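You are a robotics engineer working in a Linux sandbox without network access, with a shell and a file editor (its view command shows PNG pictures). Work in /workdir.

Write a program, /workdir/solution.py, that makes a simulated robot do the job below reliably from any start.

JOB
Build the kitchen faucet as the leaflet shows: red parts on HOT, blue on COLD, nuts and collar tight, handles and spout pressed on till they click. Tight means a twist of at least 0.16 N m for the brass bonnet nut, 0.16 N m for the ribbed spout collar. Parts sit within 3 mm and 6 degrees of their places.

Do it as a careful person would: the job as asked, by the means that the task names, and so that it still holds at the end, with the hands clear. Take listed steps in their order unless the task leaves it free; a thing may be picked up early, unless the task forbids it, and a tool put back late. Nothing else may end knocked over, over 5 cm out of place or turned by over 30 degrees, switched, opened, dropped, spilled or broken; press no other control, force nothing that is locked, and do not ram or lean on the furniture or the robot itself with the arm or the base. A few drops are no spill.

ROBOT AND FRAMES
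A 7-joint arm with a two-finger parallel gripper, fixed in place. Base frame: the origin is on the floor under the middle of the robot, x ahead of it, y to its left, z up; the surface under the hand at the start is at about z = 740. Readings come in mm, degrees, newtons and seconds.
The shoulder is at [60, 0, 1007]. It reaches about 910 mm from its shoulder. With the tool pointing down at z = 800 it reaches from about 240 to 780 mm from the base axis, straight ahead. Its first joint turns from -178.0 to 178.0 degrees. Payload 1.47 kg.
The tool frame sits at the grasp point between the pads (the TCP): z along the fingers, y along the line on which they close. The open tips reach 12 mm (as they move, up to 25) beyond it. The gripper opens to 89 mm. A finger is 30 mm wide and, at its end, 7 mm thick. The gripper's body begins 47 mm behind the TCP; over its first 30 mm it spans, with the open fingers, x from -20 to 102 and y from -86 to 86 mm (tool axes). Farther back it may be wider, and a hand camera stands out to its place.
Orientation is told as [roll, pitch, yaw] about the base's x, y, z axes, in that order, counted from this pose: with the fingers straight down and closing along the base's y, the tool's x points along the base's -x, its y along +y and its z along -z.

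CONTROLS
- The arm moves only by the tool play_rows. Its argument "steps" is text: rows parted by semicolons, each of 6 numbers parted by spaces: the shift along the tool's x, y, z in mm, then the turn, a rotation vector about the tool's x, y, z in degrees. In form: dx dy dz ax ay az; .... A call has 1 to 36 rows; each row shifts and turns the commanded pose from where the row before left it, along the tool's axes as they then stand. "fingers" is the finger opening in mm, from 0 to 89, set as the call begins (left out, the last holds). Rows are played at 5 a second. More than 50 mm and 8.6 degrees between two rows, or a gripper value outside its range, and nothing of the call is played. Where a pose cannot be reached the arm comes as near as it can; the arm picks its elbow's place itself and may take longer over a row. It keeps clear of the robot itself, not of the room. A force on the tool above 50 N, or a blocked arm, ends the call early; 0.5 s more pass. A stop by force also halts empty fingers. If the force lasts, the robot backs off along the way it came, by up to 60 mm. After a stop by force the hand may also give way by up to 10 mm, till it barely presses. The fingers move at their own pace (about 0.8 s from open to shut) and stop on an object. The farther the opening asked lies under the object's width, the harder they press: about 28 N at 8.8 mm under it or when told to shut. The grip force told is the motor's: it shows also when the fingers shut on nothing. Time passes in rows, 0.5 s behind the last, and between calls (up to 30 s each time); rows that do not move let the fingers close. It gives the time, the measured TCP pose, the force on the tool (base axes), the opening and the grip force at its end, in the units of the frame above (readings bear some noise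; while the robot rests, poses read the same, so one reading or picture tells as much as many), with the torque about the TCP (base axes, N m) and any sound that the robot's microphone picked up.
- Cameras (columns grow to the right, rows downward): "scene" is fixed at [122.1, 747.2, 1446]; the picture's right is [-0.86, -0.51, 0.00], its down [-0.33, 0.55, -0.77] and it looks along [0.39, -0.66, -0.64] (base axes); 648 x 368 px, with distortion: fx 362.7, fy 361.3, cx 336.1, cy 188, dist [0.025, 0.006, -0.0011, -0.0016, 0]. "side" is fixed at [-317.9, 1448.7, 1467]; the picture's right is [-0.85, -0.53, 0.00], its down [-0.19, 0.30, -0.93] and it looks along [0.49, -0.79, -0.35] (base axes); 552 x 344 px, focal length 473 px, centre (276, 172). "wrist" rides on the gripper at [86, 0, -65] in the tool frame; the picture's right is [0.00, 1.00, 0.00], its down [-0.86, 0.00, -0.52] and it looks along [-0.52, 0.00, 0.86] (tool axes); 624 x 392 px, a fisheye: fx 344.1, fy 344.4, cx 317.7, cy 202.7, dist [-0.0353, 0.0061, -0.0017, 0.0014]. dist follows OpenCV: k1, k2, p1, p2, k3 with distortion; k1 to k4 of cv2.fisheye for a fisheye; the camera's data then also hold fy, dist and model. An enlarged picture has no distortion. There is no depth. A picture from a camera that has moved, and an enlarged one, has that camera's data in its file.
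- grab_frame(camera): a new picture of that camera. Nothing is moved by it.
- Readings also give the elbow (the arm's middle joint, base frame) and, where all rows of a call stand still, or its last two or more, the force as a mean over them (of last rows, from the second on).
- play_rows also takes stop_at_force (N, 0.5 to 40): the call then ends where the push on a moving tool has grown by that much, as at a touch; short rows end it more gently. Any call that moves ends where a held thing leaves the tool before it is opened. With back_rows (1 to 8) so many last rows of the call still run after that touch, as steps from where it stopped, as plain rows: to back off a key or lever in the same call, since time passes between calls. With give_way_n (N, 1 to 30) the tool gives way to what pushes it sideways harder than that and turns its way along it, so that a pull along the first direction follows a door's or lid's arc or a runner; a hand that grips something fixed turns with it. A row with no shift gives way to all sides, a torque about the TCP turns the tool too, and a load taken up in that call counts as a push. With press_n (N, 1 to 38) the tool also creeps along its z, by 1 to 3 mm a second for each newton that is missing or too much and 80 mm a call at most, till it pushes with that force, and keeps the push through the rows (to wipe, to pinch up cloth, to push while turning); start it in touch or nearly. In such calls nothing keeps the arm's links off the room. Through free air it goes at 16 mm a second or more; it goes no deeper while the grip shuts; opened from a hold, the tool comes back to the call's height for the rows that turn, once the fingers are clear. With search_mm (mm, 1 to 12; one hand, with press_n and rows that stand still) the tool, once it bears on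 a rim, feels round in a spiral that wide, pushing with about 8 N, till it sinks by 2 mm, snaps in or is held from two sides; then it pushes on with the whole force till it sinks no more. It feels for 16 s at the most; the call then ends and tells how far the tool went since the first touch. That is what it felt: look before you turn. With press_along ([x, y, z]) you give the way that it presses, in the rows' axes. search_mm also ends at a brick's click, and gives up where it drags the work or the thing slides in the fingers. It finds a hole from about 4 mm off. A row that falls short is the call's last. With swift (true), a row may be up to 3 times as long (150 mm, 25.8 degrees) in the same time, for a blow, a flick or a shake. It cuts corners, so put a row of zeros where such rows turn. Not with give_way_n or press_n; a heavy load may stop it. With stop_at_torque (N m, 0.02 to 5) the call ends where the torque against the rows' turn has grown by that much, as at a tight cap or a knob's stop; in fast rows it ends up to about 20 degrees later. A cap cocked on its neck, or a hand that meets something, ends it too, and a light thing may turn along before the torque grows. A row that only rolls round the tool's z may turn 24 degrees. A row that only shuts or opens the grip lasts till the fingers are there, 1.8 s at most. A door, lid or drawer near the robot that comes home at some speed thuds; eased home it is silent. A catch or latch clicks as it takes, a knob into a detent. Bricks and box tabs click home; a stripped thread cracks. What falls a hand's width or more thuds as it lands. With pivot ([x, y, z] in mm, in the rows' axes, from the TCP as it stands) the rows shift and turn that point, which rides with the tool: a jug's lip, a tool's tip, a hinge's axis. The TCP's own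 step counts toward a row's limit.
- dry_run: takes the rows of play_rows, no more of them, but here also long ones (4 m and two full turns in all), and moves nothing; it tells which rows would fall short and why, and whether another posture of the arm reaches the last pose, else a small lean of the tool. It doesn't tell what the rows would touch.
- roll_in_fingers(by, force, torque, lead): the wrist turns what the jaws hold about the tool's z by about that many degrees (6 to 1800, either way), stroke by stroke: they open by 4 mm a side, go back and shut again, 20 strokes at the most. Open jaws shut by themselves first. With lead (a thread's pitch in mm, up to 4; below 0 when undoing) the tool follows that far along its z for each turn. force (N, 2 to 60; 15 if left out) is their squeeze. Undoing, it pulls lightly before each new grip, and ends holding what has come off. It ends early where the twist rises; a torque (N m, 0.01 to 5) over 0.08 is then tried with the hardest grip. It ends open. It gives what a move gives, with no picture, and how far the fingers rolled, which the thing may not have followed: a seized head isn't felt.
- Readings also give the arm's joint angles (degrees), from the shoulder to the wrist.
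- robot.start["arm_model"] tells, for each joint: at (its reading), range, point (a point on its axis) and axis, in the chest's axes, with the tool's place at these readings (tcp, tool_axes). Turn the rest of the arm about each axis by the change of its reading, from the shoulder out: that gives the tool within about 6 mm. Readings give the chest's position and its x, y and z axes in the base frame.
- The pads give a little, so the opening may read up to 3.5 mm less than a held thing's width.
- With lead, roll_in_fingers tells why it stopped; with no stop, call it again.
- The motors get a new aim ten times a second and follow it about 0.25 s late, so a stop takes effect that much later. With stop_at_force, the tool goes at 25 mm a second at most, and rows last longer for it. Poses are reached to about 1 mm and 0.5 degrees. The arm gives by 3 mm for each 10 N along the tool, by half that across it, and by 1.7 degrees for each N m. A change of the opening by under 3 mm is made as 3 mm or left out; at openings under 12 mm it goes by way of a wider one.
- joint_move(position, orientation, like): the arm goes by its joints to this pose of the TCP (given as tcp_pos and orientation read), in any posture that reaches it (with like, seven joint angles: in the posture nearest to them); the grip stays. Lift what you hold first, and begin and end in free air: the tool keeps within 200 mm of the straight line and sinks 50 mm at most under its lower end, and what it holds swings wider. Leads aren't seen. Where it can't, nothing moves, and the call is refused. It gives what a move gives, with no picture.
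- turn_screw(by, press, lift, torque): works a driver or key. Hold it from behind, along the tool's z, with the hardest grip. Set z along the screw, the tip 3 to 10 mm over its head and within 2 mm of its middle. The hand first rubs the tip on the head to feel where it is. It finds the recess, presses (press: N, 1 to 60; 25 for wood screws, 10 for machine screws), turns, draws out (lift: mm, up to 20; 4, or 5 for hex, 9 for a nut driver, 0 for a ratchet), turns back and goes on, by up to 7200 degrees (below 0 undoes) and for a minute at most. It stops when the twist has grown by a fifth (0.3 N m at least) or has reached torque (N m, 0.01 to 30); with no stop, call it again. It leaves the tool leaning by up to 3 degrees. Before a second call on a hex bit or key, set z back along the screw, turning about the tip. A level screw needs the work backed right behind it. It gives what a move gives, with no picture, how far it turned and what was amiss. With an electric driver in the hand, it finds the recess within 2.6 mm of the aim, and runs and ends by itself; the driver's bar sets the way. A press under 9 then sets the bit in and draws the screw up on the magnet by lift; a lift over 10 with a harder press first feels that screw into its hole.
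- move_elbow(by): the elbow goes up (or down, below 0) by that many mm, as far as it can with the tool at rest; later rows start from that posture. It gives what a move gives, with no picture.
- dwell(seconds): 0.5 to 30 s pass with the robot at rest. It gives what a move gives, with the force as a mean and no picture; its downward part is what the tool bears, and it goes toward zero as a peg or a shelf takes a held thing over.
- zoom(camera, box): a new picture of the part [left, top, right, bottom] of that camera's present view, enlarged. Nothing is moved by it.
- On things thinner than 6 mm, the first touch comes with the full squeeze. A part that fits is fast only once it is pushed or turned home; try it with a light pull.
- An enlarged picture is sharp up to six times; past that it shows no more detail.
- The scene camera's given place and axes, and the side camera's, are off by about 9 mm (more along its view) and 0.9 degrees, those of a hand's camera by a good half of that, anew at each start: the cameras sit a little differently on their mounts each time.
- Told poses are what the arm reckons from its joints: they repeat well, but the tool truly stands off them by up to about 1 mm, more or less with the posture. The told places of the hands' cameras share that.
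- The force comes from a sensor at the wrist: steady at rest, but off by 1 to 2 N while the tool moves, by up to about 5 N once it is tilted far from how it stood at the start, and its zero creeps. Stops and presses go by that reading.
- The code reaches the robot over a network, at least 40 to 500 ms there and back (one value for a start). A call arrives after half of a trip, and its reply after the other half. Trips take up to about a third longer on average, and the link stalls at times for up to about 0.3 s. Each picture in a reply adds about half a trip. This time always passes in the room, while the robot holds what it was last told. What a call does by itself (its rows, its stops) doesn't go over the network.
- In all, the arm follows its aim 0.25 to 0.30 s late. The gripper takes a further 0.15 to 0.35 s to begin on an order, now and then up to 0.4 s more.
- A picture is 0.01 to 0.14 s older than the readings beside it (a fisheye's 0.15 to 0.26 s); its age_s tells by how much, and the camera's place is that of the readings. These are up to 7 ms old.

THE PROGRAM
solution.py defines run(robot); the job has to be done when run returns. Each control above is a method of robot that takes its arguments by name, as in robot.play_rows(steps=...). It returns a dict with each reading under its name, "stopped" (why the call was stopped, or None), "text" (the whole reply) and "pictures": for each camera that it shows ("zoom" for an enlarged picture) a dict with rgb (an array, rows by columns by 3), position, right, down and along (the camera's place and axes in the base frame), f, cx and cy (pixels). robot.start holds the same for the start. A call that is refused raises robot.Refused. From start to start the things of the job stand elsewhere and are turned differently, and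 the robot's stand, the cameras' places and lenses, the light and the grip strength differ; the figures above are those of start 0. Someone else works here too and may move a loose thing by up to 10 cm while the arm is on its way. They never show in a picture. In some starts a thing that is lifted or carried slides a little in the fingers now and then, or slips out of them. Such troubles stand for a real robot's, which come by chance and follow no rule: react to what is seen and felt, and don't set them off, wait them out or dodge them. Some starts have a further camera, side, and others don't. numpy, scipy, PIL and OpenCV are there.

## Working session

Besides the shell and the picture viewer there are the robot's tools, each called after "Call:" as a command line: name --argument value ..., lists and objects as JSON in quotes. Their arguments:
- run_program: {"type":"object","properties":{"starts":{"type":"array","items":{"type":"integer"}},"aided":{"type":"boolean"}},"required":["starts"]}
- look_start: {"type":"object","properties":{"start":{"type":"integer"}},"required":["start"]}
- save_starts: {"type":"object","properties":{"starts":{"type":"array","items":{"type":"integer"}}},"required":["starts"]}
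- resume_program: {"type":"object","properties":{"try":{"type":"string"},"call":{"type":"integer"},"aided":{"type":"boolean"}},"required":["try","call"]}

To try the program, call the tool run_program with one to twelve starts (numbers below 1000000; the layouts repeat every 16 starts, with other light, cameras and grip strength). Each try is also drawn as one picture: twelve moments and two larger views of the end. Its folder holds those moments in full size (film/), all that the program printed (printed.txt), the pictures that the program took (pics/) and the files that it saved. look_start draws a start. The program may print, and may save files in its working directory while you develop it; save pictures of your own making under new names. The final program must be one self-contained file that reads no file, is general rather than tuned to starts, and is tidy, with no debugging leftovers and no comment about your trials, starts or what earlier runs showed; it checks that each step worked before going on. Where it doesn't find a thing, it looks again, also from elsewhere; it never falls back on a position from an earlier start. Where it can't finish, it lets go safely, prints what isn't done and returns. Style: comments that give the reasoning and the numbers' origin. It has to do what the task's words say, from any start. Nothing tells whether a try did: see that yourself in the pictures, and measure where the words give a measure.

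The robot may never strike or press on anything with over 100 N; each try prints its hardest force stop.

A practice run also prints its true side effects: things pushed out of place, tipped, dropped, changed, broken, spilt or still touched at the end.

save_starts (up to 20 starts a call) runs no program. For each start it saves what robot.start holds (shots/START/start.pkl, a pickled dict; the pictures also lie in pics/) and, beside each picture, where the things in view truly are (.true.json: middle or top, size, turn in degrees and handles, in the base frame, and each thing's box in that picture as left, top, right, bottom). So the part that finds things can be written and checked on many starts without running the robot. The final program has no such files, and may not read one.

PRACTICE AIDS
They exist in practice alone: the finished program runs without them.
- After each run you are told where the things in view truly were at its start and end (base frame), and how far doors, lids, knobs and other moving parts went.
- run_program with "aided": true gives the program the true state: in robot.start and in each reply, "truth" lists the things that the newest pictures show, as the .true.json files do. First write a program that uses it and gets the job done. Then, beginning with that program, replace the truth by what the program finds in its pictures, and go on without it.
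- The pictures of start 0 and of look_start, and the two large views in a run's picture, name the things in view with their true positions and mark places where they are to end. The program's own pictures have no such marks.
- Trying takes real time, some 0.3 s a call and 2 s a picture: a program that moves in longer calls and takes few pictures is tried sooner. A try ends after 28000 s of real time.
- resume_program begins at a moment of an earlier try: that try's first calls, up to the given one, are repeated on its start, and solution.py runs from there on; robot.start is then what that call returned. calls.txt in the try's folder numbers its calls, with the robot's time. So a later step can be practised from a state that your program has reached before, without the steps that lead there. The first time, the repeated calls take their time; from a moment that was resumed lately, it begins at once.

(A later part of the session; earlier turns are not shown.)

```bash
cd /workdir && cat dev/src/80_hand.py
```

```text
# ---------------------------------------------------------------- taking and setting down

SAFE_HEIGHT = 80.0      # over the bench; the tallest loose part is 62 mm high
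SPOUT_LIFT = 75.0       # its spigot is 37 mm long
SQUEEZE = 12.0          # mm under a thing's width; 8.8 already give the full 28 N


class Hand(Bench):
    """Takes things up, sets them down and makes room for that."""

    def __init__(self, robot):
        super().__init__(robot)
        self.grip = None        # the one used last
        self.reserved = []      # blocks over parts of the bench that are to stay free
        self.failed = []        # tool poses of grips that did not work

    @contextlib.contextmanager
    def trying(self, tool):
        try:
            yield
        except Trouble:
            self.failed.append(tool)
            raise

    def choose_grip(self, thing, seats=(), without=()):
        """The cheapest grip that has room where the thing stands and at one of the seats; else None."""
        arm, solids, best = self.arm, self.solids([thing, *without]), (np.inf, None)
        grips = grips_for(thing.kind)
        if thing.fallen:
            grips = righting_grips(thing.kind, rest_of(thing.frame)) + rough_grips(thing, self.level)
        for grip in sorted(grips, key=lambda grip: grip.cost):
            if grip.cost >= best[0]:
                break
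            tool = thing.frame @ grip.hold
            room = arm.room([tool], grip.opening, solids)[0]
            if room < 1.5 or lowest_point(tool, grip.width) < self.level + 1:
                continue
            room = min(room, arm.room([tool], grip.width, solids)[0])
            cost = grip.cost + arm.strain(tool) + 0.03 * abs(arm.polar(tool)[3])
            cost += 40 * sum(max(apart(tool, failed)) < 22 for failed in self.failed)
            if cost + 6 * max(0, 6 - room) >= best[0] or not arm.kinematics.solve([tool])[1][0]:
                continue
            room = min(room, self.way_out(thing, grip, solids))
            cost += 6 * max(0, 6 - room)
            if room > 1.5 and cost < best[0]:
                eye = carry(shifted(tool, grip.reach * grip.way), CAMERA_PLACE)
                cost += 20 * solids.hide(carry(thing.frame, thing.shape.points), eye).mean()
                cost += 0 if grip.rough else min(self.seat_costs(grip.hold, grip.opening, seats, solids), default=0)
                if cost < best[0]:
                    best = cost, grip
        trace('grip', thing, round(best[0], 1), best[1] and (best[1].pitch, best[1].width, best[1].opening, round(best[1].cost)))
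        return best[1]

    def way_out(self, thing, grip, solids):
        """Picks the straight way between the grip and free air. Returns the room along it."""
        arm, tool, best = self.arm, thing.frame @ grip.hold, -np.inf
        if thing.kind == 'spout':
            # It leaves its hole along its stem. From aside, the hand has to come in under its bend.
            lift = SPOUT_LIFT * thing.frame[:3, 2]
            grip.way, grip.reach = (unit(lift), SPOUT_LIFT) if grip.pitch < 45 else (-tool[:3, 2], 60.0)
            frames = [shifted(tool, share * grip.reach * grip.way) for share in np.linspace(0, 1, 5)]
            room = arm.clearance(frames + [shifted(tool, lift)], grip.opening, solids).min()
            return room if grip.pitch < 45 else min(room, arm.room(frames, grip.opening, Solids(thing.blocks)).min())
        # The way may lean along the pads: with the hand, or a little against it, out from under an edge.
        pitch = arm.polar(tool)[4]
        back = unit(tool[:3, 0] * (1, 1, 0)) * (1 if pitch < -1 else -1)
        for lean in np.radians(sorted({0, round(abs(pitch)), 25, 45}) + [10, -10]):
            way = math.cos(lean) * UP + math.sin(lean) * back
            frames = [shifted(tool, share * SAFE_HEIGHT / way[2] * way) for share in np.linspace(0, 1, 9)]
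            # The thing may stand in touch with something, but must not be drawn into it.
            gaps = [solids.distance(carry(frame @ inverse(grip.hold), thing.shape.skin)).min() for frame in frames]
            room = min(arm.clearance(frames, grip.opening, solids).min(), min(gaps[1:]) + max(0, 3 - gaps[0]))
            if room > best + 0.5:
                best, grip.way, grip.reach = room, way, SAFE_HEIGHT / way[2]
            if room > 5:
                break
        return best

    def seat_cost(self, hold, opening, seat, solids, least=1.0):
        """What it costs to bring a thing down onto a seat with this hold; inf if that leaves not even the least room."""
        arm, tool = self.arm, seat @ hold
        if abs(tool[2, 1]) > 0.45 or tool[2, 2] > 0.1:      # one finger would lie under it, or both point upward
            return np.inf
        room = arm.room([tool], opening, solids)[0]
        if room > least and arm.strain(tool) < 15 and lowest_point(tool, opening - 8) > self.level + 1:
            room = min(room, arm.clearance([shifted(tool, z * UP) for z in (0, 30, 75)], opening, solids).min())
            if room > least:
                return arm.strain(tool) + 0.05 * abs(arm.polar(tool)[3]) + 3 * max(0, 4 - room)
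        return np.inf

    def seat_costs(self, hold, opening, seats, solids):
        """The same for several seats; those on which it stands up are much preferred."""
        least = min(map(lean_of, seats), default=0)
        return [self.seat_cost(hold, opening, seat, solids) + 3 * (lean_of(seat) - least) for seat in seats]

    def best_seat(self, seats):
        """The seat that suits the thing as it is held now."""
        costs = self.seat_costs(inverse(self.arm.load[1]), self.grip.opening, seats, self.solids())
        if np.isinf(min(costs, default=np.inf)):
            raise Unreachable(f'no room to set the {self.arm.load[0]} down')
        return seats[int(np.argmin(costs))]

    def still_there(self, thing):
        """Refits a thing in a close picture. It may have been moved since it was seen."""
        if thing.frame[2, 3] > self.level + DECK_HEIGHT - 5:
            return True                 # its pipe keeps it in place
        view, blocks = self.look_at(thing, thing.frame, 8), self.blocks([thing])
        if len(view.edges(thing.shape, thing.frame, blocks)[0]) < 0.3 * len(thing.shape.points):
            trace('hidden', thing)
            return True                 # hidden from here; the grip will tell
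        if thing.kind == 'spout':
            frame = match_spout(thing.frame, [view], blocks)
            score = merit(thing, frame, [view], blocks)
        else:
            frame, score = self.match_loose(thing, thing.frame, [view], 5, thing.kind in FALLEN)
        trace('close', thing, view.number, round(score, 2), (inverse(thing.frame) @ frame)[:3, 3], round(apart(thing.frame, frame)[1], 1))
        if score > 0.8:
            thing.frame = frame
        return score > 0.8

    def approach(self, thing, choose):
        """Goes over the thing, and makes sure that it and its neighbours are where the map has them."""
        arm = self.arm
        for _ in range(6):
            grip, expected = choose(), thing.frame
            if grip is None:
                raise Unreachable(f'no grip for the {thing}')
            self.way_out(thing, grip, self.solids([thing]))
            with self.trying(thing.frame @ grip.hold):
                arm.travel(shifted(thing.frame @ grip.hold, grip.reach * grip.way), grip.opening)
            near = [other for other in self.loose() if other is not thing and length(other.middle - thing.middle) < 200]
            if near:
                self.take_stock([arm.look()], near)
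            if not self.still_there(thing):
                self.lose(thing)
            if self.lost():
                self.seek()
            elif np.all(np.array(apart(expected, thing.frame)) < (2, 5)):
                return grip
        raise Trouble(f'the {thing} does not keep its place')

    def reach_in(self, thing, grip):
        """From over the thing down into the grip's pose, stopping at any touch.

        Someone may move the thing at the last moment, and a light part tips over before a touch
        is felt. So it is looked at once more, just before the tips pass its top.
        """
        arm, tool = self.arm, thing.frame @ grip.hold
        free = shifted(tool, grip.reach * grip.way)
        arm.settle(free, within=1.0)
        over = (carry(thing.frame, thing.shape.skin)[:, 2].max() + 5 - lowest_point(tool, grip.opening)) / max(grip.way[2], 0.1)
        if over < grip.reach and not thing.mounted:
            expected, leeway = thing.frame, max(3, (grip.opening - grip.width) / 4)
            if arm.straight(shifted(tool, over * grip.way), stop_at_force=LIGHT_TOUCH) or not self.still_there(thing) \
                    or np.any(np.array(apart(thing.frame, expected)) > (leeway, 8)):
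                arm.straight(free)
                raise Trouble(f'the {thing} is not where it was')
            tool = shifted(tool, (thing.frame - expected)[:3, 3])
        if arm.straight(tool, stop_at_force=LIGHT_TOUCH) and apart(arm.pose, tool)[0] > 3:
            arm.straight(free)
            raise Trouble(f'the hand met something on its way to the {thing}')
        arm.settle(tool, within=0.8)

    def grasp(self, thing, grip):
        """From over the thing, reaches in and shuts the fingers on it."""
        arm = self.arm
        self.reach_in(thing, grip)
        least = 8 if grip.rough else grip.width      # 8: a cartridge's stem
        arm.fingers(max(0, least - SQUEEZE))
        gap = arm.gap
        if not least - 4.5 < gap < grip.width + 3:
            arm.fingers(grip.opening)
            arm.straight(shifted(arm.pose, grip.reach * grip.way))
            if not thing.mounted:
                self.lose(thing)
            raise Trouble(f'the fingers stopped at {gap} mm, which is not the {thing}')
        # The pads have drawn it to their middle.
        planned, hold = inverse(grip.hold), inverse(arm.pose) @ thing.frame
        arm.load = thing, pose((hold[0, 3], planned[1, 3], hold[2, 3]), planned[:3, :3])
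        self.grip = grip

    def take(self, thing, seats=()):
        """Lifts a thing into free air with a grip that suits one of the seats."""
        arm = self.arm
        grip = self.approach(thing, lambda: self.choose_grip(thing, seats))
        with self.trying(thing.frame @ grip.hold):
            self.grasp(thing, grip)
        start, tare = arm.pose, arm.force
        free = shifted(start, SPOUT_LIFT * thing.frame[:3, 2] if thing.kind == 'spout' else grip.reach * grip.way)
        for _ in range(6):
            if not arm.straight(free, stop_at_force=10):
                break
            # A jolt in the fingers ends a lift too. A side load pries the spout fast in its hole; it is eased.
            load = arm.force - tare
            trace('lift stopped', load)
            if length(load) > 25:
                break
            ease = 0.25 * load * (1, 1, 0) * (length(load[:2]) > 2)
            arm.straight(shifted(arm.pose, ease))
            free = shifted(free, ease)
        stuck = apart(arm.pose, free)[0] > 10
        # What has slid far may hang by little. It is put back and taken anew, if the hand has room for that.
        slid = not stuck and self.measure_load() > 8 and thing.kind != 'spout'
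        back = thing.frame @ inverse(arm.load[1])
        if stuck or slid and arm.clearance([back], grip.opening, self.solids())[0] > 0:
            arm.straight(shifted(back, 4 * UP), stop_at_force=LIGHT_TOUCH)
            arm.push(arm.pose, 3, arm.pose[2, 3] - 8)
            self.let_go(thing.frame)
            raise Trouble(f'the {thing} ' + ('did not come up' if stuck else 'slid in the fingers'))

    def measure_load(self):
        """Fits the held thing's pose in the fingers, where it may have slid. Returns how far it had."""
        arm = self.arm
        thing, hold = arm.load
        if self.grip.rough:
            return 0.0
        view, blocks = self.look_at(thing, arm.pose @ hold, 10), self.blocks()
        was = view.tool @ hold
        frame = match_held(thing, was, view, blocks)
        trace_hold(thing, view, frame, was, merit(thing, frame, [view], blocks))
        if merit(thing, frame, [view], blocks) < 0.6:
            return 0.0                  # glare or the like; the touch will tell
        arm.load = thing, inverse(view.tool) @ frame
        ends = lattice(spread(100, 100) if thing.kind == 'plate' else (0,), (0,), (0, thing.shape.height))
        return length(carry(frame, ends) - carry(was, ends)).max()

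    def hold_at(self, frame):
        """Brings the held thing's foot exactly to a pose near by."""
        arm = self.arm
        thing, hold = arm.load
        ends = lattice((-VALVE_SPACING, VALVE_SPACING) if thing.kind == 'plate' else (0,))
        arm.straight(frame @ inverse(hold), stop_at_force=LIGHT_TOUCH)
        arm.settle(frame @ inverse(hold), carry(hold, ends))

    def bring_over(self, seats, rise):
        """Carries the held thing to `rise` over the best of the seats, and returns that seat."""
        arm = self.arm
        seat = self.best_seat(seats)
        arm.travel(shifted(seat, (rise + 15) * UP) @ inverse(arm.load[1]))
        for _ in range(4):
            if self.measure_load() > 2.5:
                seat = self.best_seat([seat] if len(seats) == 1 else seats)
                arm.travel(shifted(seat, (rise + 15) * UP) @ inverse(arm.load[1]))
            else:
                break
        self.hold_at(shifted(seat, rise * UP))
        return seat

    def let_go(self, frame, rise=SAFE_HEIGHT):
        """Opens and backs away; the thing is then taken to be at `frame`."""
        arm = self.arm
        arm.load[0].frame, arm.load = frame, None
        arm.fingers(self.grip.opening)
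        arm.withdraw(rise)

    def roomy_places(self, thing, most):
        """Points on the bench with much room round them, the best first."""
        grid = lattice(np.arange(BENCH_FRONT + 40, 130, 15), np.arange(BENCH_END + 60, 380, 15))
        points = carry(self.deck.frame, grid - DECK_HEIGHT * UP)
        solids = Solids(self.blocks([thing]) + self.reserved)
        # The hand is wider higher up, so tall things count from farther off.
        room = np.min([solids.each(points + z * UP).min(0) - extra for z, extra in ((10, 0), (70, 35), (130, 60))], 0)
        reach = length((points - self.arm.kinematics.shoulder)[:, :2])
        # The hand reaches the bench best at about 490 mm; leaning far, as it does to right a part, hardly elsewhere.
        awkward = np.maximum(0, np.abs(reach - 490) - (60 if thing.fallen else 140))
        worth = np.minimum(room, 65) - 0.3 * awkward - 0.02 * length(points - self.arm.pose[:3, 3])
        # A part that falls bounces or rolls some 50 mm, so the bench's edges are shunned.
        worth -= 0.5 * np.maximum(0, 85 - np.minimum(grid[:, 0] - BENCH_FRONT, grid[:, 1] - BENCH_END))
        places = []
        for index in np.argsort(-worth):
            if room[index] > 35 and len(places) < most and all(length(points[index] - place) > 60 for place in places):
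                places.append(points[index])
        return places

    def free_spots(self, thing):
        """Seats on the bench for a thing that is to be put aside or set upright. The spout stands only in its holder."""
        if thing.kind == 'spout':
            return turned(self.holder.frame, (-90, 0, 90, 180))
        places, yaws = self.roomy_places(thing, 8), (90, 270) if thing.kind == 'plate' else range(0, 360, 45)
        seats = [upright(*place, yaw_of(self.deck.frame) + yaw) for place in places[:3] for yaw in yaws]
        if not thing.fallen:
            return seats
        as_it_lies = inverse(upright(*thing.middle[:2], self.level, bearing(thing.frame[:3, 2]))) @ thing.frame
        if self.arm.load and self.grip.rough:
            return [seat @ as_it_lies for seat in seats]
        # A fallen part may have to be carried off as it lies, or laid on its side, before it can be turned up.
        rests = [as_it_lies]
        if rest_of(thing.frame) == UPSIDE_DOWN:
            side = turn('y', 90) @ turn('z', thing.shape.period / 2)
            rests.insert(0, pose(-(thing.shape.skin @ side[2]).min() * UP, side))
        onward = seats
        for rest in rests:
            onward = self.halts(thing, [upright(*place, yaw) @ rest for place in places for yaw in range(0, 360, 30)], onward)
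            seats = seats + onward
        return seats

    def halts(self, thing, frames, onward):
        """The first few of these poses of a fallen part from which one grip takes it to one of the onward seats."""
        solids = self.solids([thing])

        def suits(grip, seats):
            return any(self.seat_cost(grip.hold, grip.opening, seat, solids, 6) < np.inf for seat in seats)

        leads_on = functools.cache(lambda grip: suits(grip, onward))
        good = (frame for frame in frames
                if any(suits(grip, [frame]) and leads_on(grip) for grip in righting_grips(thing.kind, rest_of(frame))))
        spins = range(0, 360, int(thing.shape.period) or 30) if rest_of(thing.frame) == UPSIDE_DOWN else (0,)
        return [seat for frame in itertools.islice(good, 8) for seat in turned(frame, spins)]

    def set_down(self):
        """Stands the held thing on a free spot of the bench."""
        arm, thing = self.arm, self.arm.load[0]
        rise = 40 if thing.kind == 'spout' else 20 if self.grip.rough else 8
        seat = self.bring_over(self.free_spots(thing), rise)
        arm.push(arm.pose, 3, arm.pose[2, 3] - rise - 8)
        self.let_go(seat)
        if self.grip.rough:
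            self.lose(thing)

    def move_aside(self, thing):
        trace('moving aside', thing)
        self.take(thing, self.free_spots(thing))
        self.set_down()
        if self.lost():
            self.seek()

    def make_room(self, thing, seats):
        """Sees to it that the thing can be taken with a grip that suits the seats."""
        for _ in range(6):
            if not thing.fallen and self.choose_grip(thing, seats):
                return
            if thing.kind == 'plate':
                self.draw_out(thing, seats)
                continue
            # Either it is first stood somewhere else, or up to three neighbours are.
            goals = ([] if thing.fallen else seats) + ([] if thing.kind == 'spout' else self.free_spots(thing))
            near = sorted((other for other in self.loose() if other is not thing),
                          key=lambda other: length(other.middle - thing.middle))[:3]
            groups = (group for count in range(4) for group in itertools.combinations(near, count))
            group = next((group for group in groups if self.choose_grip(thing, goals, group)), None)
            if group is None:
                break
            self.move_aside(next((other for other in group if self.choose_grip(other)), thing))
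        self.lose(thing)        # a fresh look may show it otherwise
        raise Trouble(f'there is no room to take the {thing}')

    # A plate that lies close along the deck leaves no room for the far finger. It is
    # drawn out first, with a corner of the shut fingertips hooked into its middle hole.

    def choose_hook(self, plate, shift, without=()):
        """The hook with the most room all along the drag, or None; and that room."""
        arm, solids, best = self.arm, self.solids([plate, *without]), (1.5, None)
        for heading, pitch in itertools.product(spread(45, 15), (30, 40, 50)):
            hook = hook_for(yaw_of(self.deck.frame) - yaw_of(plate.frame) + heading, pitch)
            frames = [shifted(plate.frame @ hook.hold, share * shift) for share in np.linspace(0, 1, 5)]
            frames += [shifted(frames[-1], 40 * UP)]
            if arm.room(frames, 0, solids).min() > best[0]:
                room = min(8, arm.clearance(frames, 0, solids).min(), self.way_out(plate, hook, solids) + 2)
                room -= 0.02 * (abs(heading) + pitch - 30) + 0.1 * max(map(arm.strain, frames))
                best = max(best, (room, hook), key=lambda item: item[0])
        return best[1]

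    def plan_drag(self, plate, seats):
        """The shift that frees the plate and disturbs the fewest parts, and those parts."""
        start, others = plate.frame, [thing for thing in self.loose() if thing is not plate]
        fixed, plans = self.solids([plate] + others), []
        outline_now = carry(start, plate.shape.skin) + 3 * UP
        for x, y in itertools.product(range(-10, -131, -10), spread(80, 20)):
            shift = self.deck.frame[:3, :3] @ (x, y, 0)
            if carry(inverse(self.deck.frame), start[:3, 3] + shift)[0] < BENCH_FRONT + 45:
                continue
            swept = np.vstack([outline_now + share * shift for share in np.linspace(0, 1, 8)[1:]])

            def in_the_way(solids):
                return solids.distance(swept).min() < min(6, solids.distance(outline_now).min() - 0.5)

            if not in_the_way(fixed):
                hit = [thing for thing in others if in_the_way(Solids(thing.blocks))]
                plans.append((length(shift) + 200 * len(hit), shift, hit))
        try:
            for spare in (0, 1, 2):     # so many more of the nearest parts may have to make room for the hand
                for _, shift, hit in sorted(plans, key=lambda plan: plan[0]):
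                    # The plate lags behind the hook by the play in its hole.
                    plate.frame = shifted(start, shift - 12 * unit(shift))
                    rest = sorted((thing for thing in others if thing not in hit), key=lambda thing: length(thing.middle - plate.middle))
                    hit = hit + rest[:spare]
                    if self.choose_grip(plate, seats, hit):
                        plate.frame = start
                        if self.choose_hook(plate, shift, hit):
                            return shift, hit
        finally:
            plate.frame = start
        raise Trouble('the plate cannot be drawn out')

    def draw_out(self, plate, seats):
        arm = self.arm
        shift, in_the_way = self.plan_drag(plate, seats)
        trace('drag', shift, [str(t) for t in in_the_way])
        self.reserved = [b for share in (0, 0.5, 1) for b in placed(shifted(plate.frame, share * shift), plate.shape.blocks)]
        for thing in in_the_way:
            self.move_aside(thing)
        self.reserved, planned_from = [], plate.frame
        hook = self.approach(plate, lambda: self.choose_hook(plate, shift))
        if in_the_way and self.plan_drag(plate, seats)[1] or apart(planned_from, plate.frame)[0] > 5:
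            return                      # things stand otherwise by now; it is planned anew
        self.reach_in(plate, hook)
        before = arm.pose
        arm.straight(shifted(before, shift), step=5, stop_at_force=10)
        went = (arm.pose - before)[:3, 3] * (1, 1, 0)
        arm.straight(shifted(arm.pose, -2 * unit(went)))
        plate.frame = shifted(plate.frame, went - min(6, length(went)) * unit(went))
        arm.straight(shifted(arm.pose, 20 * unit(UP - arm.pose[:3, 2])))
        arm.withdraw(SAFE_HEIGHT)
        views, blocks = [arm.look()], self.blocks([plate])
        frame, _ = search(plate.shape, views, turned(plate.frame, spread(20, 1)), lattice(spread(8, 2), spread(8, 2)), blocks, 2)
        frame = match(plate, frame, views, blocks)
        trace('dragged', round(merit(plate, frame, views, blocks), 2), (frame - plate.frame)[:3, 3], apart(frame, plate.frame))
        if merit(plate, frame, views, blocks) > 0.8:
            plate.frame = frame
        else:
            self.lose(plate)
            self.seek()
```

```bash
cd /workdir && cat dev/src/90_job.py
```

```text
# ---------------------------------------------------------------- the job

# Heights of a part's foot over the deck, in mm, as felt and seen:
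#   clear: above all that is already on its pipe        entry: its close fit begins
#   taken: a light push gets it this low only if it has entered
#   rest: it stays there when pushed on with `force`    home: finished
# yaws: how it may be turned against the deck.
Fitting = collections.namedtuple('Fitting', 'clear entry taken rest home force yaws')
ANY_YAW = range(0, 360, 30)
FITTINGS = {'plate': Fitting(36, 36, 3, -0.5, -0.5, 3, (90, 270)),
            'cartridge': Fitting(34, 34, 31.3, 7, 7, 26, ANY_YAW),
            'nut': Fitting(70, 44, 35.5, 29, 24.3, 6, ANY_YAW),
            'collar': Fitting(36, 36, 20, 16.3, 11.5, 6, ANY_YAW),
            'bell': Fitting(70, 46, 14, 11.3, 11.3, 6, ANY_YAW),
            'handle': Fitting(70, 70, 58, 52.2, 50.9, 6, range(0, 360, 90)),
            'spout': Fitting(45, 45, 18, 9.2, 8.3, 6, (180,))}

# Where a part is tried next if it does not go in: x and y in mm, yaw in degrees.
# The closest fit, a nut on its cartridge, has 0.7 mm of play.
TRIES = [(0, 0, 0)] + [(*(radius * turn('z', angle)[:2, 0]), 0.3 * (-1) ** index)
                       for radius, angles in ((0.9, (0, 180, 90, 270)), (1.7, (45, 225, 135, 315)), (2.1, (0, 180, 90, 270)))
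                       for index, angle in enumerate(angles)]

TIGHT = 0.27        # N m; well over the 0.16 asked, and under the 0.45 at which the pads slip on the collar
THREAD = 1080       # degrees from where a thread catches to its seat


class Job(Hand):
    def __init__(self, robot):
        super().__init__(robot)
        # In the leaflet's order, each with the side that it goes on: 1 is HOT, -1 is COLD.
        self.steps = [(Thing(kind, colour=colour), side) for kind, colour, side in (
            ('plate', None, 0), ('cartridge', 'red', 1), ('cartridge', 'blue', -1),
            ('nut', None, 1), ('nut', None, -1), ('collar', None, 0), ('bell', None, 1), ('bell', None, -1),
            ('spout', None, 0), ('handle', 'red', 1), ('handle', 'blue', -1))]
        self.done, self.clicked = [], []
        self.axis_shifts = collections.defaultdict(lambda: np.zeros(3))     # felt while screwing, by pipe

    def build(self):
        self.find_deck()
        self.survey([part for part, _ in self.steps])
        self.calibrate_closely()
        trace_ck(self, 'survey')
        self.assemble()

    def assemble(self):
        for part, side in self.steps:
            if part not in self.done:
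                part.post = side * self.hot_side * VALVE_SPACING
                self.fit_part(part)
                self.done.append(part)
                trace_ck(self, 'step%d' % len(self.done))

    def fit_part(self, part):
        for attempt in range(8):
            try:
                if self.arm.load and (self.arm.load[0] is not part or attempt % 2 == 0):
                    self.set_down()
                if part.frame is None:
                    self.seek_on_pipe(part)
                if self.lost():
                    self.seek()
                if not part.mounted:
                    self.mount(part)
                return self.finish(part)
            except Trouble as trouble:
                trace_fail(self)
                if attempt == 7 or isinstance(trouble, Missing):
                    raise
                print(f'{part}: {trouble}; trying again')

    def seat(self, part, height, yaw=0.0):
        return shifted(self.deck.frame @ upright(0, part.post, height, yaw), self.axis_shifts[part.post])

    def height(self, frame):
        return frame[2, 3] - self.deck.frame[2, 3]

    def mount(self, part):
        """Brings the part onto its pipe, as far as the grip that carries it can push it."""
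        arm, fitting = self.arm, FITTINGS[part.kind]
        seats = [self.seat(part, fitting.rest, yaw) for yaw in fitting.yaws]
        if not arm.load:
            self.make_room(part, seats)
            self.take(part, seats)
        seat = self.bring_over(seats, fitting.clear + 5 - fitting.rest)
        clicks = arm.clicks
        for count, (x, y, yaw) in enumerate(TRIES):
            if count % 2:
                self.measure_load()
            self.hold_at(seat @ upright(x, y, fitting.entry + 2.5 - fitting.rest, yaw))
            line, hold = arm.pose, arm.load[1]
            floor = line[2, 3] - self.height(line @ hold) + fitting.rest - 5
            trace_line(self, part)
            foot = self.height(arm.push(line, min(fitting.force, 8), floor - 5) @ hold)
            trace('foot', part, count, round(foot, 1))
            if foot < fitting.taken:
                break
            arm.straight(line)
        if not fitting.rest - 9 < foot < fitting.taken:     # far under its rest, it has missed the pipe
            arm.straight(shifted(line, (fitting.clear + 20 - fitting.entry) * UP))
            raise Trouble('it does not go on')
        if fitting.force > 8:
            foot = self.height(arm.push(line, fitting.force, floor) @ hold)
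            trace('pushed', part, round(foot, 1), arm.clicks - clicks)
        if arm.clicks > clicks:
            self.clicked.append(part)
        part.mounted = True
        self.let_go(shifted(seat, max(0, foot - fitting.rest) * UP))

    def match_on_pipe(self, part, frame):
        """Fits the part on its pipe in a close picture. Returns its pose and the match's merit."""
        fitting, shape = FITTINGS[part.kind], part.shape
        view, blocks = self.look_at(part, frame, 10), self.blocks([part])
        if part.kind == 'spout':        # seen along its stem, it shows its turn but not its height
            frame = upright(*frame[:3, 3], yaw_of(match_spout(frame, [view], blocks)))
        else:
            yaws = spread(shape.period / 2, 5) if shape.period in (60, 90) else (0,)
            heights = np.arange(fitting.home - 3, fitting.entry + 3, 0.7) - self.height(frame)
            frame, _ = search(shape, [view], turned(frame, yaws), lattice(spread(1, 1), spread(1, 1), heights), blocks)
            frame, _ = fit(shape, [view], frame, (0.5, 0.5, 3, 0, 0, 5 if shape.period else 0), blocks, (1.5, 0.8, 0.5))
        score = merit(part, frame, [view], blocks)
        trace('inspect', part, view.number, round(score, 2), (inverse(self.seat(part, 0)) @ frame)[:3, 3], round(yaw_of(inverse(self.deck.frame) @ frame), 1))
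        return pose(self.seat(part, self.height(frame))[:3, 3], frame[:3, :3]), score

    def inspect(self, part):
        """How far over its home a mounted part stands. Where the picture is unclear, what was felt last stands."""
        frame, score = self.match_on_pipe(part, part.frame)
        if score > (1 if part.kind == 'spout' else 0.75):
            part.frame = frame
        return self.height(part.frame) - FITTINGS[part.kind].home

    def seek_on_pipe(self, part):
        """A part that slips out over its pipe may well drop onto it."""
        fitting = FITTINGS[part.kind]
        seat, way = self.seat(part, fitting.rest, fitting.yaws[0]), self.deck.frame[:3, :3] @ turn('y', -35) @ UP
        if length(part.last_seen[:2] - seat[:2, 3]) < 40 and self.go_to_see(carry(seat, part.shape.middle), (260, 300, 350), seen_from(way)):
            frame, score = self.match_on_pipe(part, seat)
            if score > 1.1:     # a cartridge then leans on its seal, so it has to be set in anew
                part.frame, part.mounted = frame, part.kind != 'cartridge'

    def askew(self, part):
        """By how many degrees a handle or the spout is turned from its place in the leaflet."""
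        if part.kind not in ('handle', 'spout'):
            return 0.0
        return wrap(yaw_of(inverse(self.deck.frame) @ part.frame) - FITTINGS[part.kind].yaws[0], part.shape.period)

    def finish(self, part):
        """Gets a mounted part home, and checks that it is there."""
        over = self.inspect(part)
        if part not in self.clicked and (abs(self.askew(part)) > 2.5 or part.kind == 'spout'):
            self.set_square(part)
            over = self.inspect(part)
        if part not in self.clicked and abs(self.askew(part)) > 4:      # once it has clicked, it cannot be turned
            raise Trouble(f'it stands {self.askew(part):.0f} degrees askew')
        if part.kind in ('nut', 'collar'):
            self.screw(part)
            over = self.inspect(part)
        elif part.kind == 'cartridge' and over > 1.5 or part.kind == 'handle' and part not in self.clicked:
            self.press(part)
            over = self.height(part.frame) - FITTINGS[part.kind].home       # as felt; a picture tells it only to 4 mm
        if part.kind in ('handle', 'spout') and part not in self.clicked:
            problem = 'it has not clicked'
        elif over > 2.5 and part not in self.clicked:
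            problem = f'it stands {over:.0f} mm too high'
        else:
            return
        # It is taken up and set on anew, unless its thread has caught.
        part.mounted = part.kind in ('nut', 'collar') and self.height(part.frame) < FITTINGS[part.kind].taken
        raise Trouble(problem)

    def set_square(self, part):
        """Takes hold of a handle or the spout on its pipe, from straight above, and turns it square.

        The spout is pushed home in this grip too, since its top is not over its stem.
        """
        arm, solids, clicks = self.arm, self.solids([part]), self.arm.clicks
        square = part.frame @ upright(0, 0, 0, -self.askew(part))
        grip = min(grips_on_pipe(part.kind), key=lambda grip: self.seat_cost(grip.hold, grip.opening, part.frame, solids))
        self.way_out(part, grip, solids)
        arm.travel(shifted(part.frame @ grip.hold, grip.reach * grip.way), grip.opening)
        self.grasp(part, grip)
        line = square @ grip.hold
        if abs(self.askew(part)) > 1:
            arm.straight(line, stop_at_torque=0.2)
            trace('turned square', part, round(self.askew(part), 1), arm.stopped, arm.twist)
        if part.kind == 'spout' and part not in self.clicked:
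            trace_line(self, part)
            arm.push(line, 43, line[2, 3] - 25, lambda: arm.clicks > clicks)
        if arm.clicks > clicks:
            self.clicked.append(part)
        self.let_go(square)

    def upright_poses(self, part, tips, gap, headings):
        """The hand upright over the part's pipe, with its tips at that height; and its room in each pose."""
        place = self.seat(part, tips + tip_reach(gap))[:3, 3]
        frames = [pose(place, tool_axes(heading)) for heading in headings]
        rooms = self.arm.clearance(frames, gap, self.solids([part]))
        wound = np.abs([self.arm.polar(frame)[3] for frame in frames])
        return frames, np.where(wound < 160, np.minimum(rooms, 10) - 0.01 * wound, -np.inf)

    def press(self, part):
        """Presses on the part's top with the shut fingertips."""
        arm, clicks = self.arm, self.arm.clicks
        frames, rooms = self.upright_poses(part, self.height(part.frame) + part.shape.height + 5, 0, range(0, 360, 15))
        line = frames[int(np.argmax(rooms))]
        arm.travel(shifted(line, 20 * UP), 0)
        arm.straight(line, stop_at_force=LIGHT_TOUCH)
        arm.settle(line)
        trace_line(self, part)
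        foot = self.height(arm.push(line, 43, line[2, 3] - 35, lambda: arm.clicks > clicks)) - tip_reach(0) - part.shape.height
        trace('pressed', part, round(foot, 1), arm.clicks - clicks)
        part.frame = shifted(part.frame, (foot - self.height(part.frame)) * UP)
        if arm.clicks > clicks:
            self.clicked.append(part)
        arm.withdraw(50)
        arm.fingers(50)

    def screw(self, part):
        """Turns a nut or the collar down in strokes, until it stands the full twist."""
        arm = self.arm
        width, tips = (34, 28) if part.kind == 'nut' else (38, 24)
        opening = width + 12            # clears the nut's corners, 39 across
        # The nut's flats come round every 60 degrees, so strokes begin there and are a multiple of that.
        headings = yaw_of(part.frame) + np.arange(0, 360, 10)
        frames, rooms = self.upright_poses(part, tips, opening, headings)
        room, stroke, first = max((min(rooms[first - k] for k in range(stroke // 10 + 2)) + stroke / 30, stroke, first)
                                  for stroke in (60, 120, 180) for first in range(0, 36, 6 if part.kind == 'nut' else 1))
        if room - stroke / 30 < 0:
            raise Trouble('there is no room to turn it')
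        start, axis = frames[first], frames[first][:3, 3].copy()
        arm.travel(shifted(start, 60 * UP), opening)
        if arm.straight(start, stop_at_force=LIGHT_TOUCH):
            arm.withdraw(SAFE_HEIGHT)
            raise Trouble('the hand met something on its way down')
        turned_by, tight = 0.0, False
        while not tight and turned_by < 2 * THREAD:
            arm.settle(start, within=0.6)
            tare, tare_twist = arm.force, arm.twist
            arm.fingers(width - SQUEEZE)
            before, pull = arm.pose, arm.force - tare
            stopped = arm.roll(stroke, 20, press_n=4, stop_at_torque=TIGHT) or arm.twist - tare_twist > TIGHT / 2
            # The part's pull on the fingers tells where its axis truly is.
            pull = 0.06 * (pull + arm.force - tare) + 0.25 * (before + arm.pose - 2 * start)[:3, 3]
            trace('stroke', stroke, round(arm.twist - tare_twist, 2), arm.gap, arm.force - tare, (arm.pose - start)[:3, 3], stopped)
            tight = bool(stopped) and self.tighten(tare_twist)
            went = wrap(arm.polar(before)[3] - arm.polar(arm.pose)[3] - stroke / 2) + stroke / 2
            arm.fingers(opening)
            turned_by += max(went, 30)
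            if not tight:
                start = shifted(start, np.clip(pull, -0.7, 0.7) * (1, 1, 0) * (not stopped))
                if stopped and part.kind == 'nut':      # the flats now stand otherwise
                    start = pose(start[:3, 3], turn('z', -wrap(went, 60)) @ start[:3, :3])
                arm.roll(arm.polar(arm.pose)[3] - arm.polar(start)[3])
        trace('screwed', part, round(turned_by), start[:3, 3] - axis)
        self.axis_shifts[part.post] += 0.7 * (start[:3, 3] - axis)
        arm.withdraw(SAFE_HEIGHT)
        if not tight:
            raise Trouble('it does not get tight')
        part.frame = shifted(part.frame, (FITTINGS[part.kind].home - self.height(part.frame)) * UP * (turned_by > 0.9 * THREAD))

    def tighten(self, tare):
        """Twists on in small steps, till the full twist is read at rest.

        A fast stroke springs back from its stop, which may undo the thread a little.
        """
        arm = self.arm
        for _ in range(20):
            if arm.twist - tare >= TIGHT:
                break
            # Pads and wrist give 3 to 14 degrees for each N m; before the seat, the thread turns freely.
            arm.roll(0.5 if arm.twist - tare > 0.06 else 1.0)
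        trace('tighten', round(arm.twist - tare, 2), arm.gap)
        return arm.twist - tare > 0.8 * TIGHT

    def stand_clear(self):
        """Lets go of what is held, and takes the hand up and away from the work."""
        arm = self.arm
        if arm.load:
            self.set_down()
        arm.travel(arm.from_polar([400, arm.polar(arm.pose)[1], 1130, 0, 0, 0])[0], 89)


def run(robot):
    job = make_job(robot)
    for stage in (job.build, job.stand_clear):
        try:
            stage()
        except Exception as error:      # whatever ends the work, the hand is to let go safely
            trace_fail(job)
            print(f'could not {stage.__name__.replace("_", " ")}: {error}')
    left = [str(part) for part, _ in job.steps if part not in job.done]
    print('not done: ' + ', '.join(left) if left else 'the faucet is built')
```

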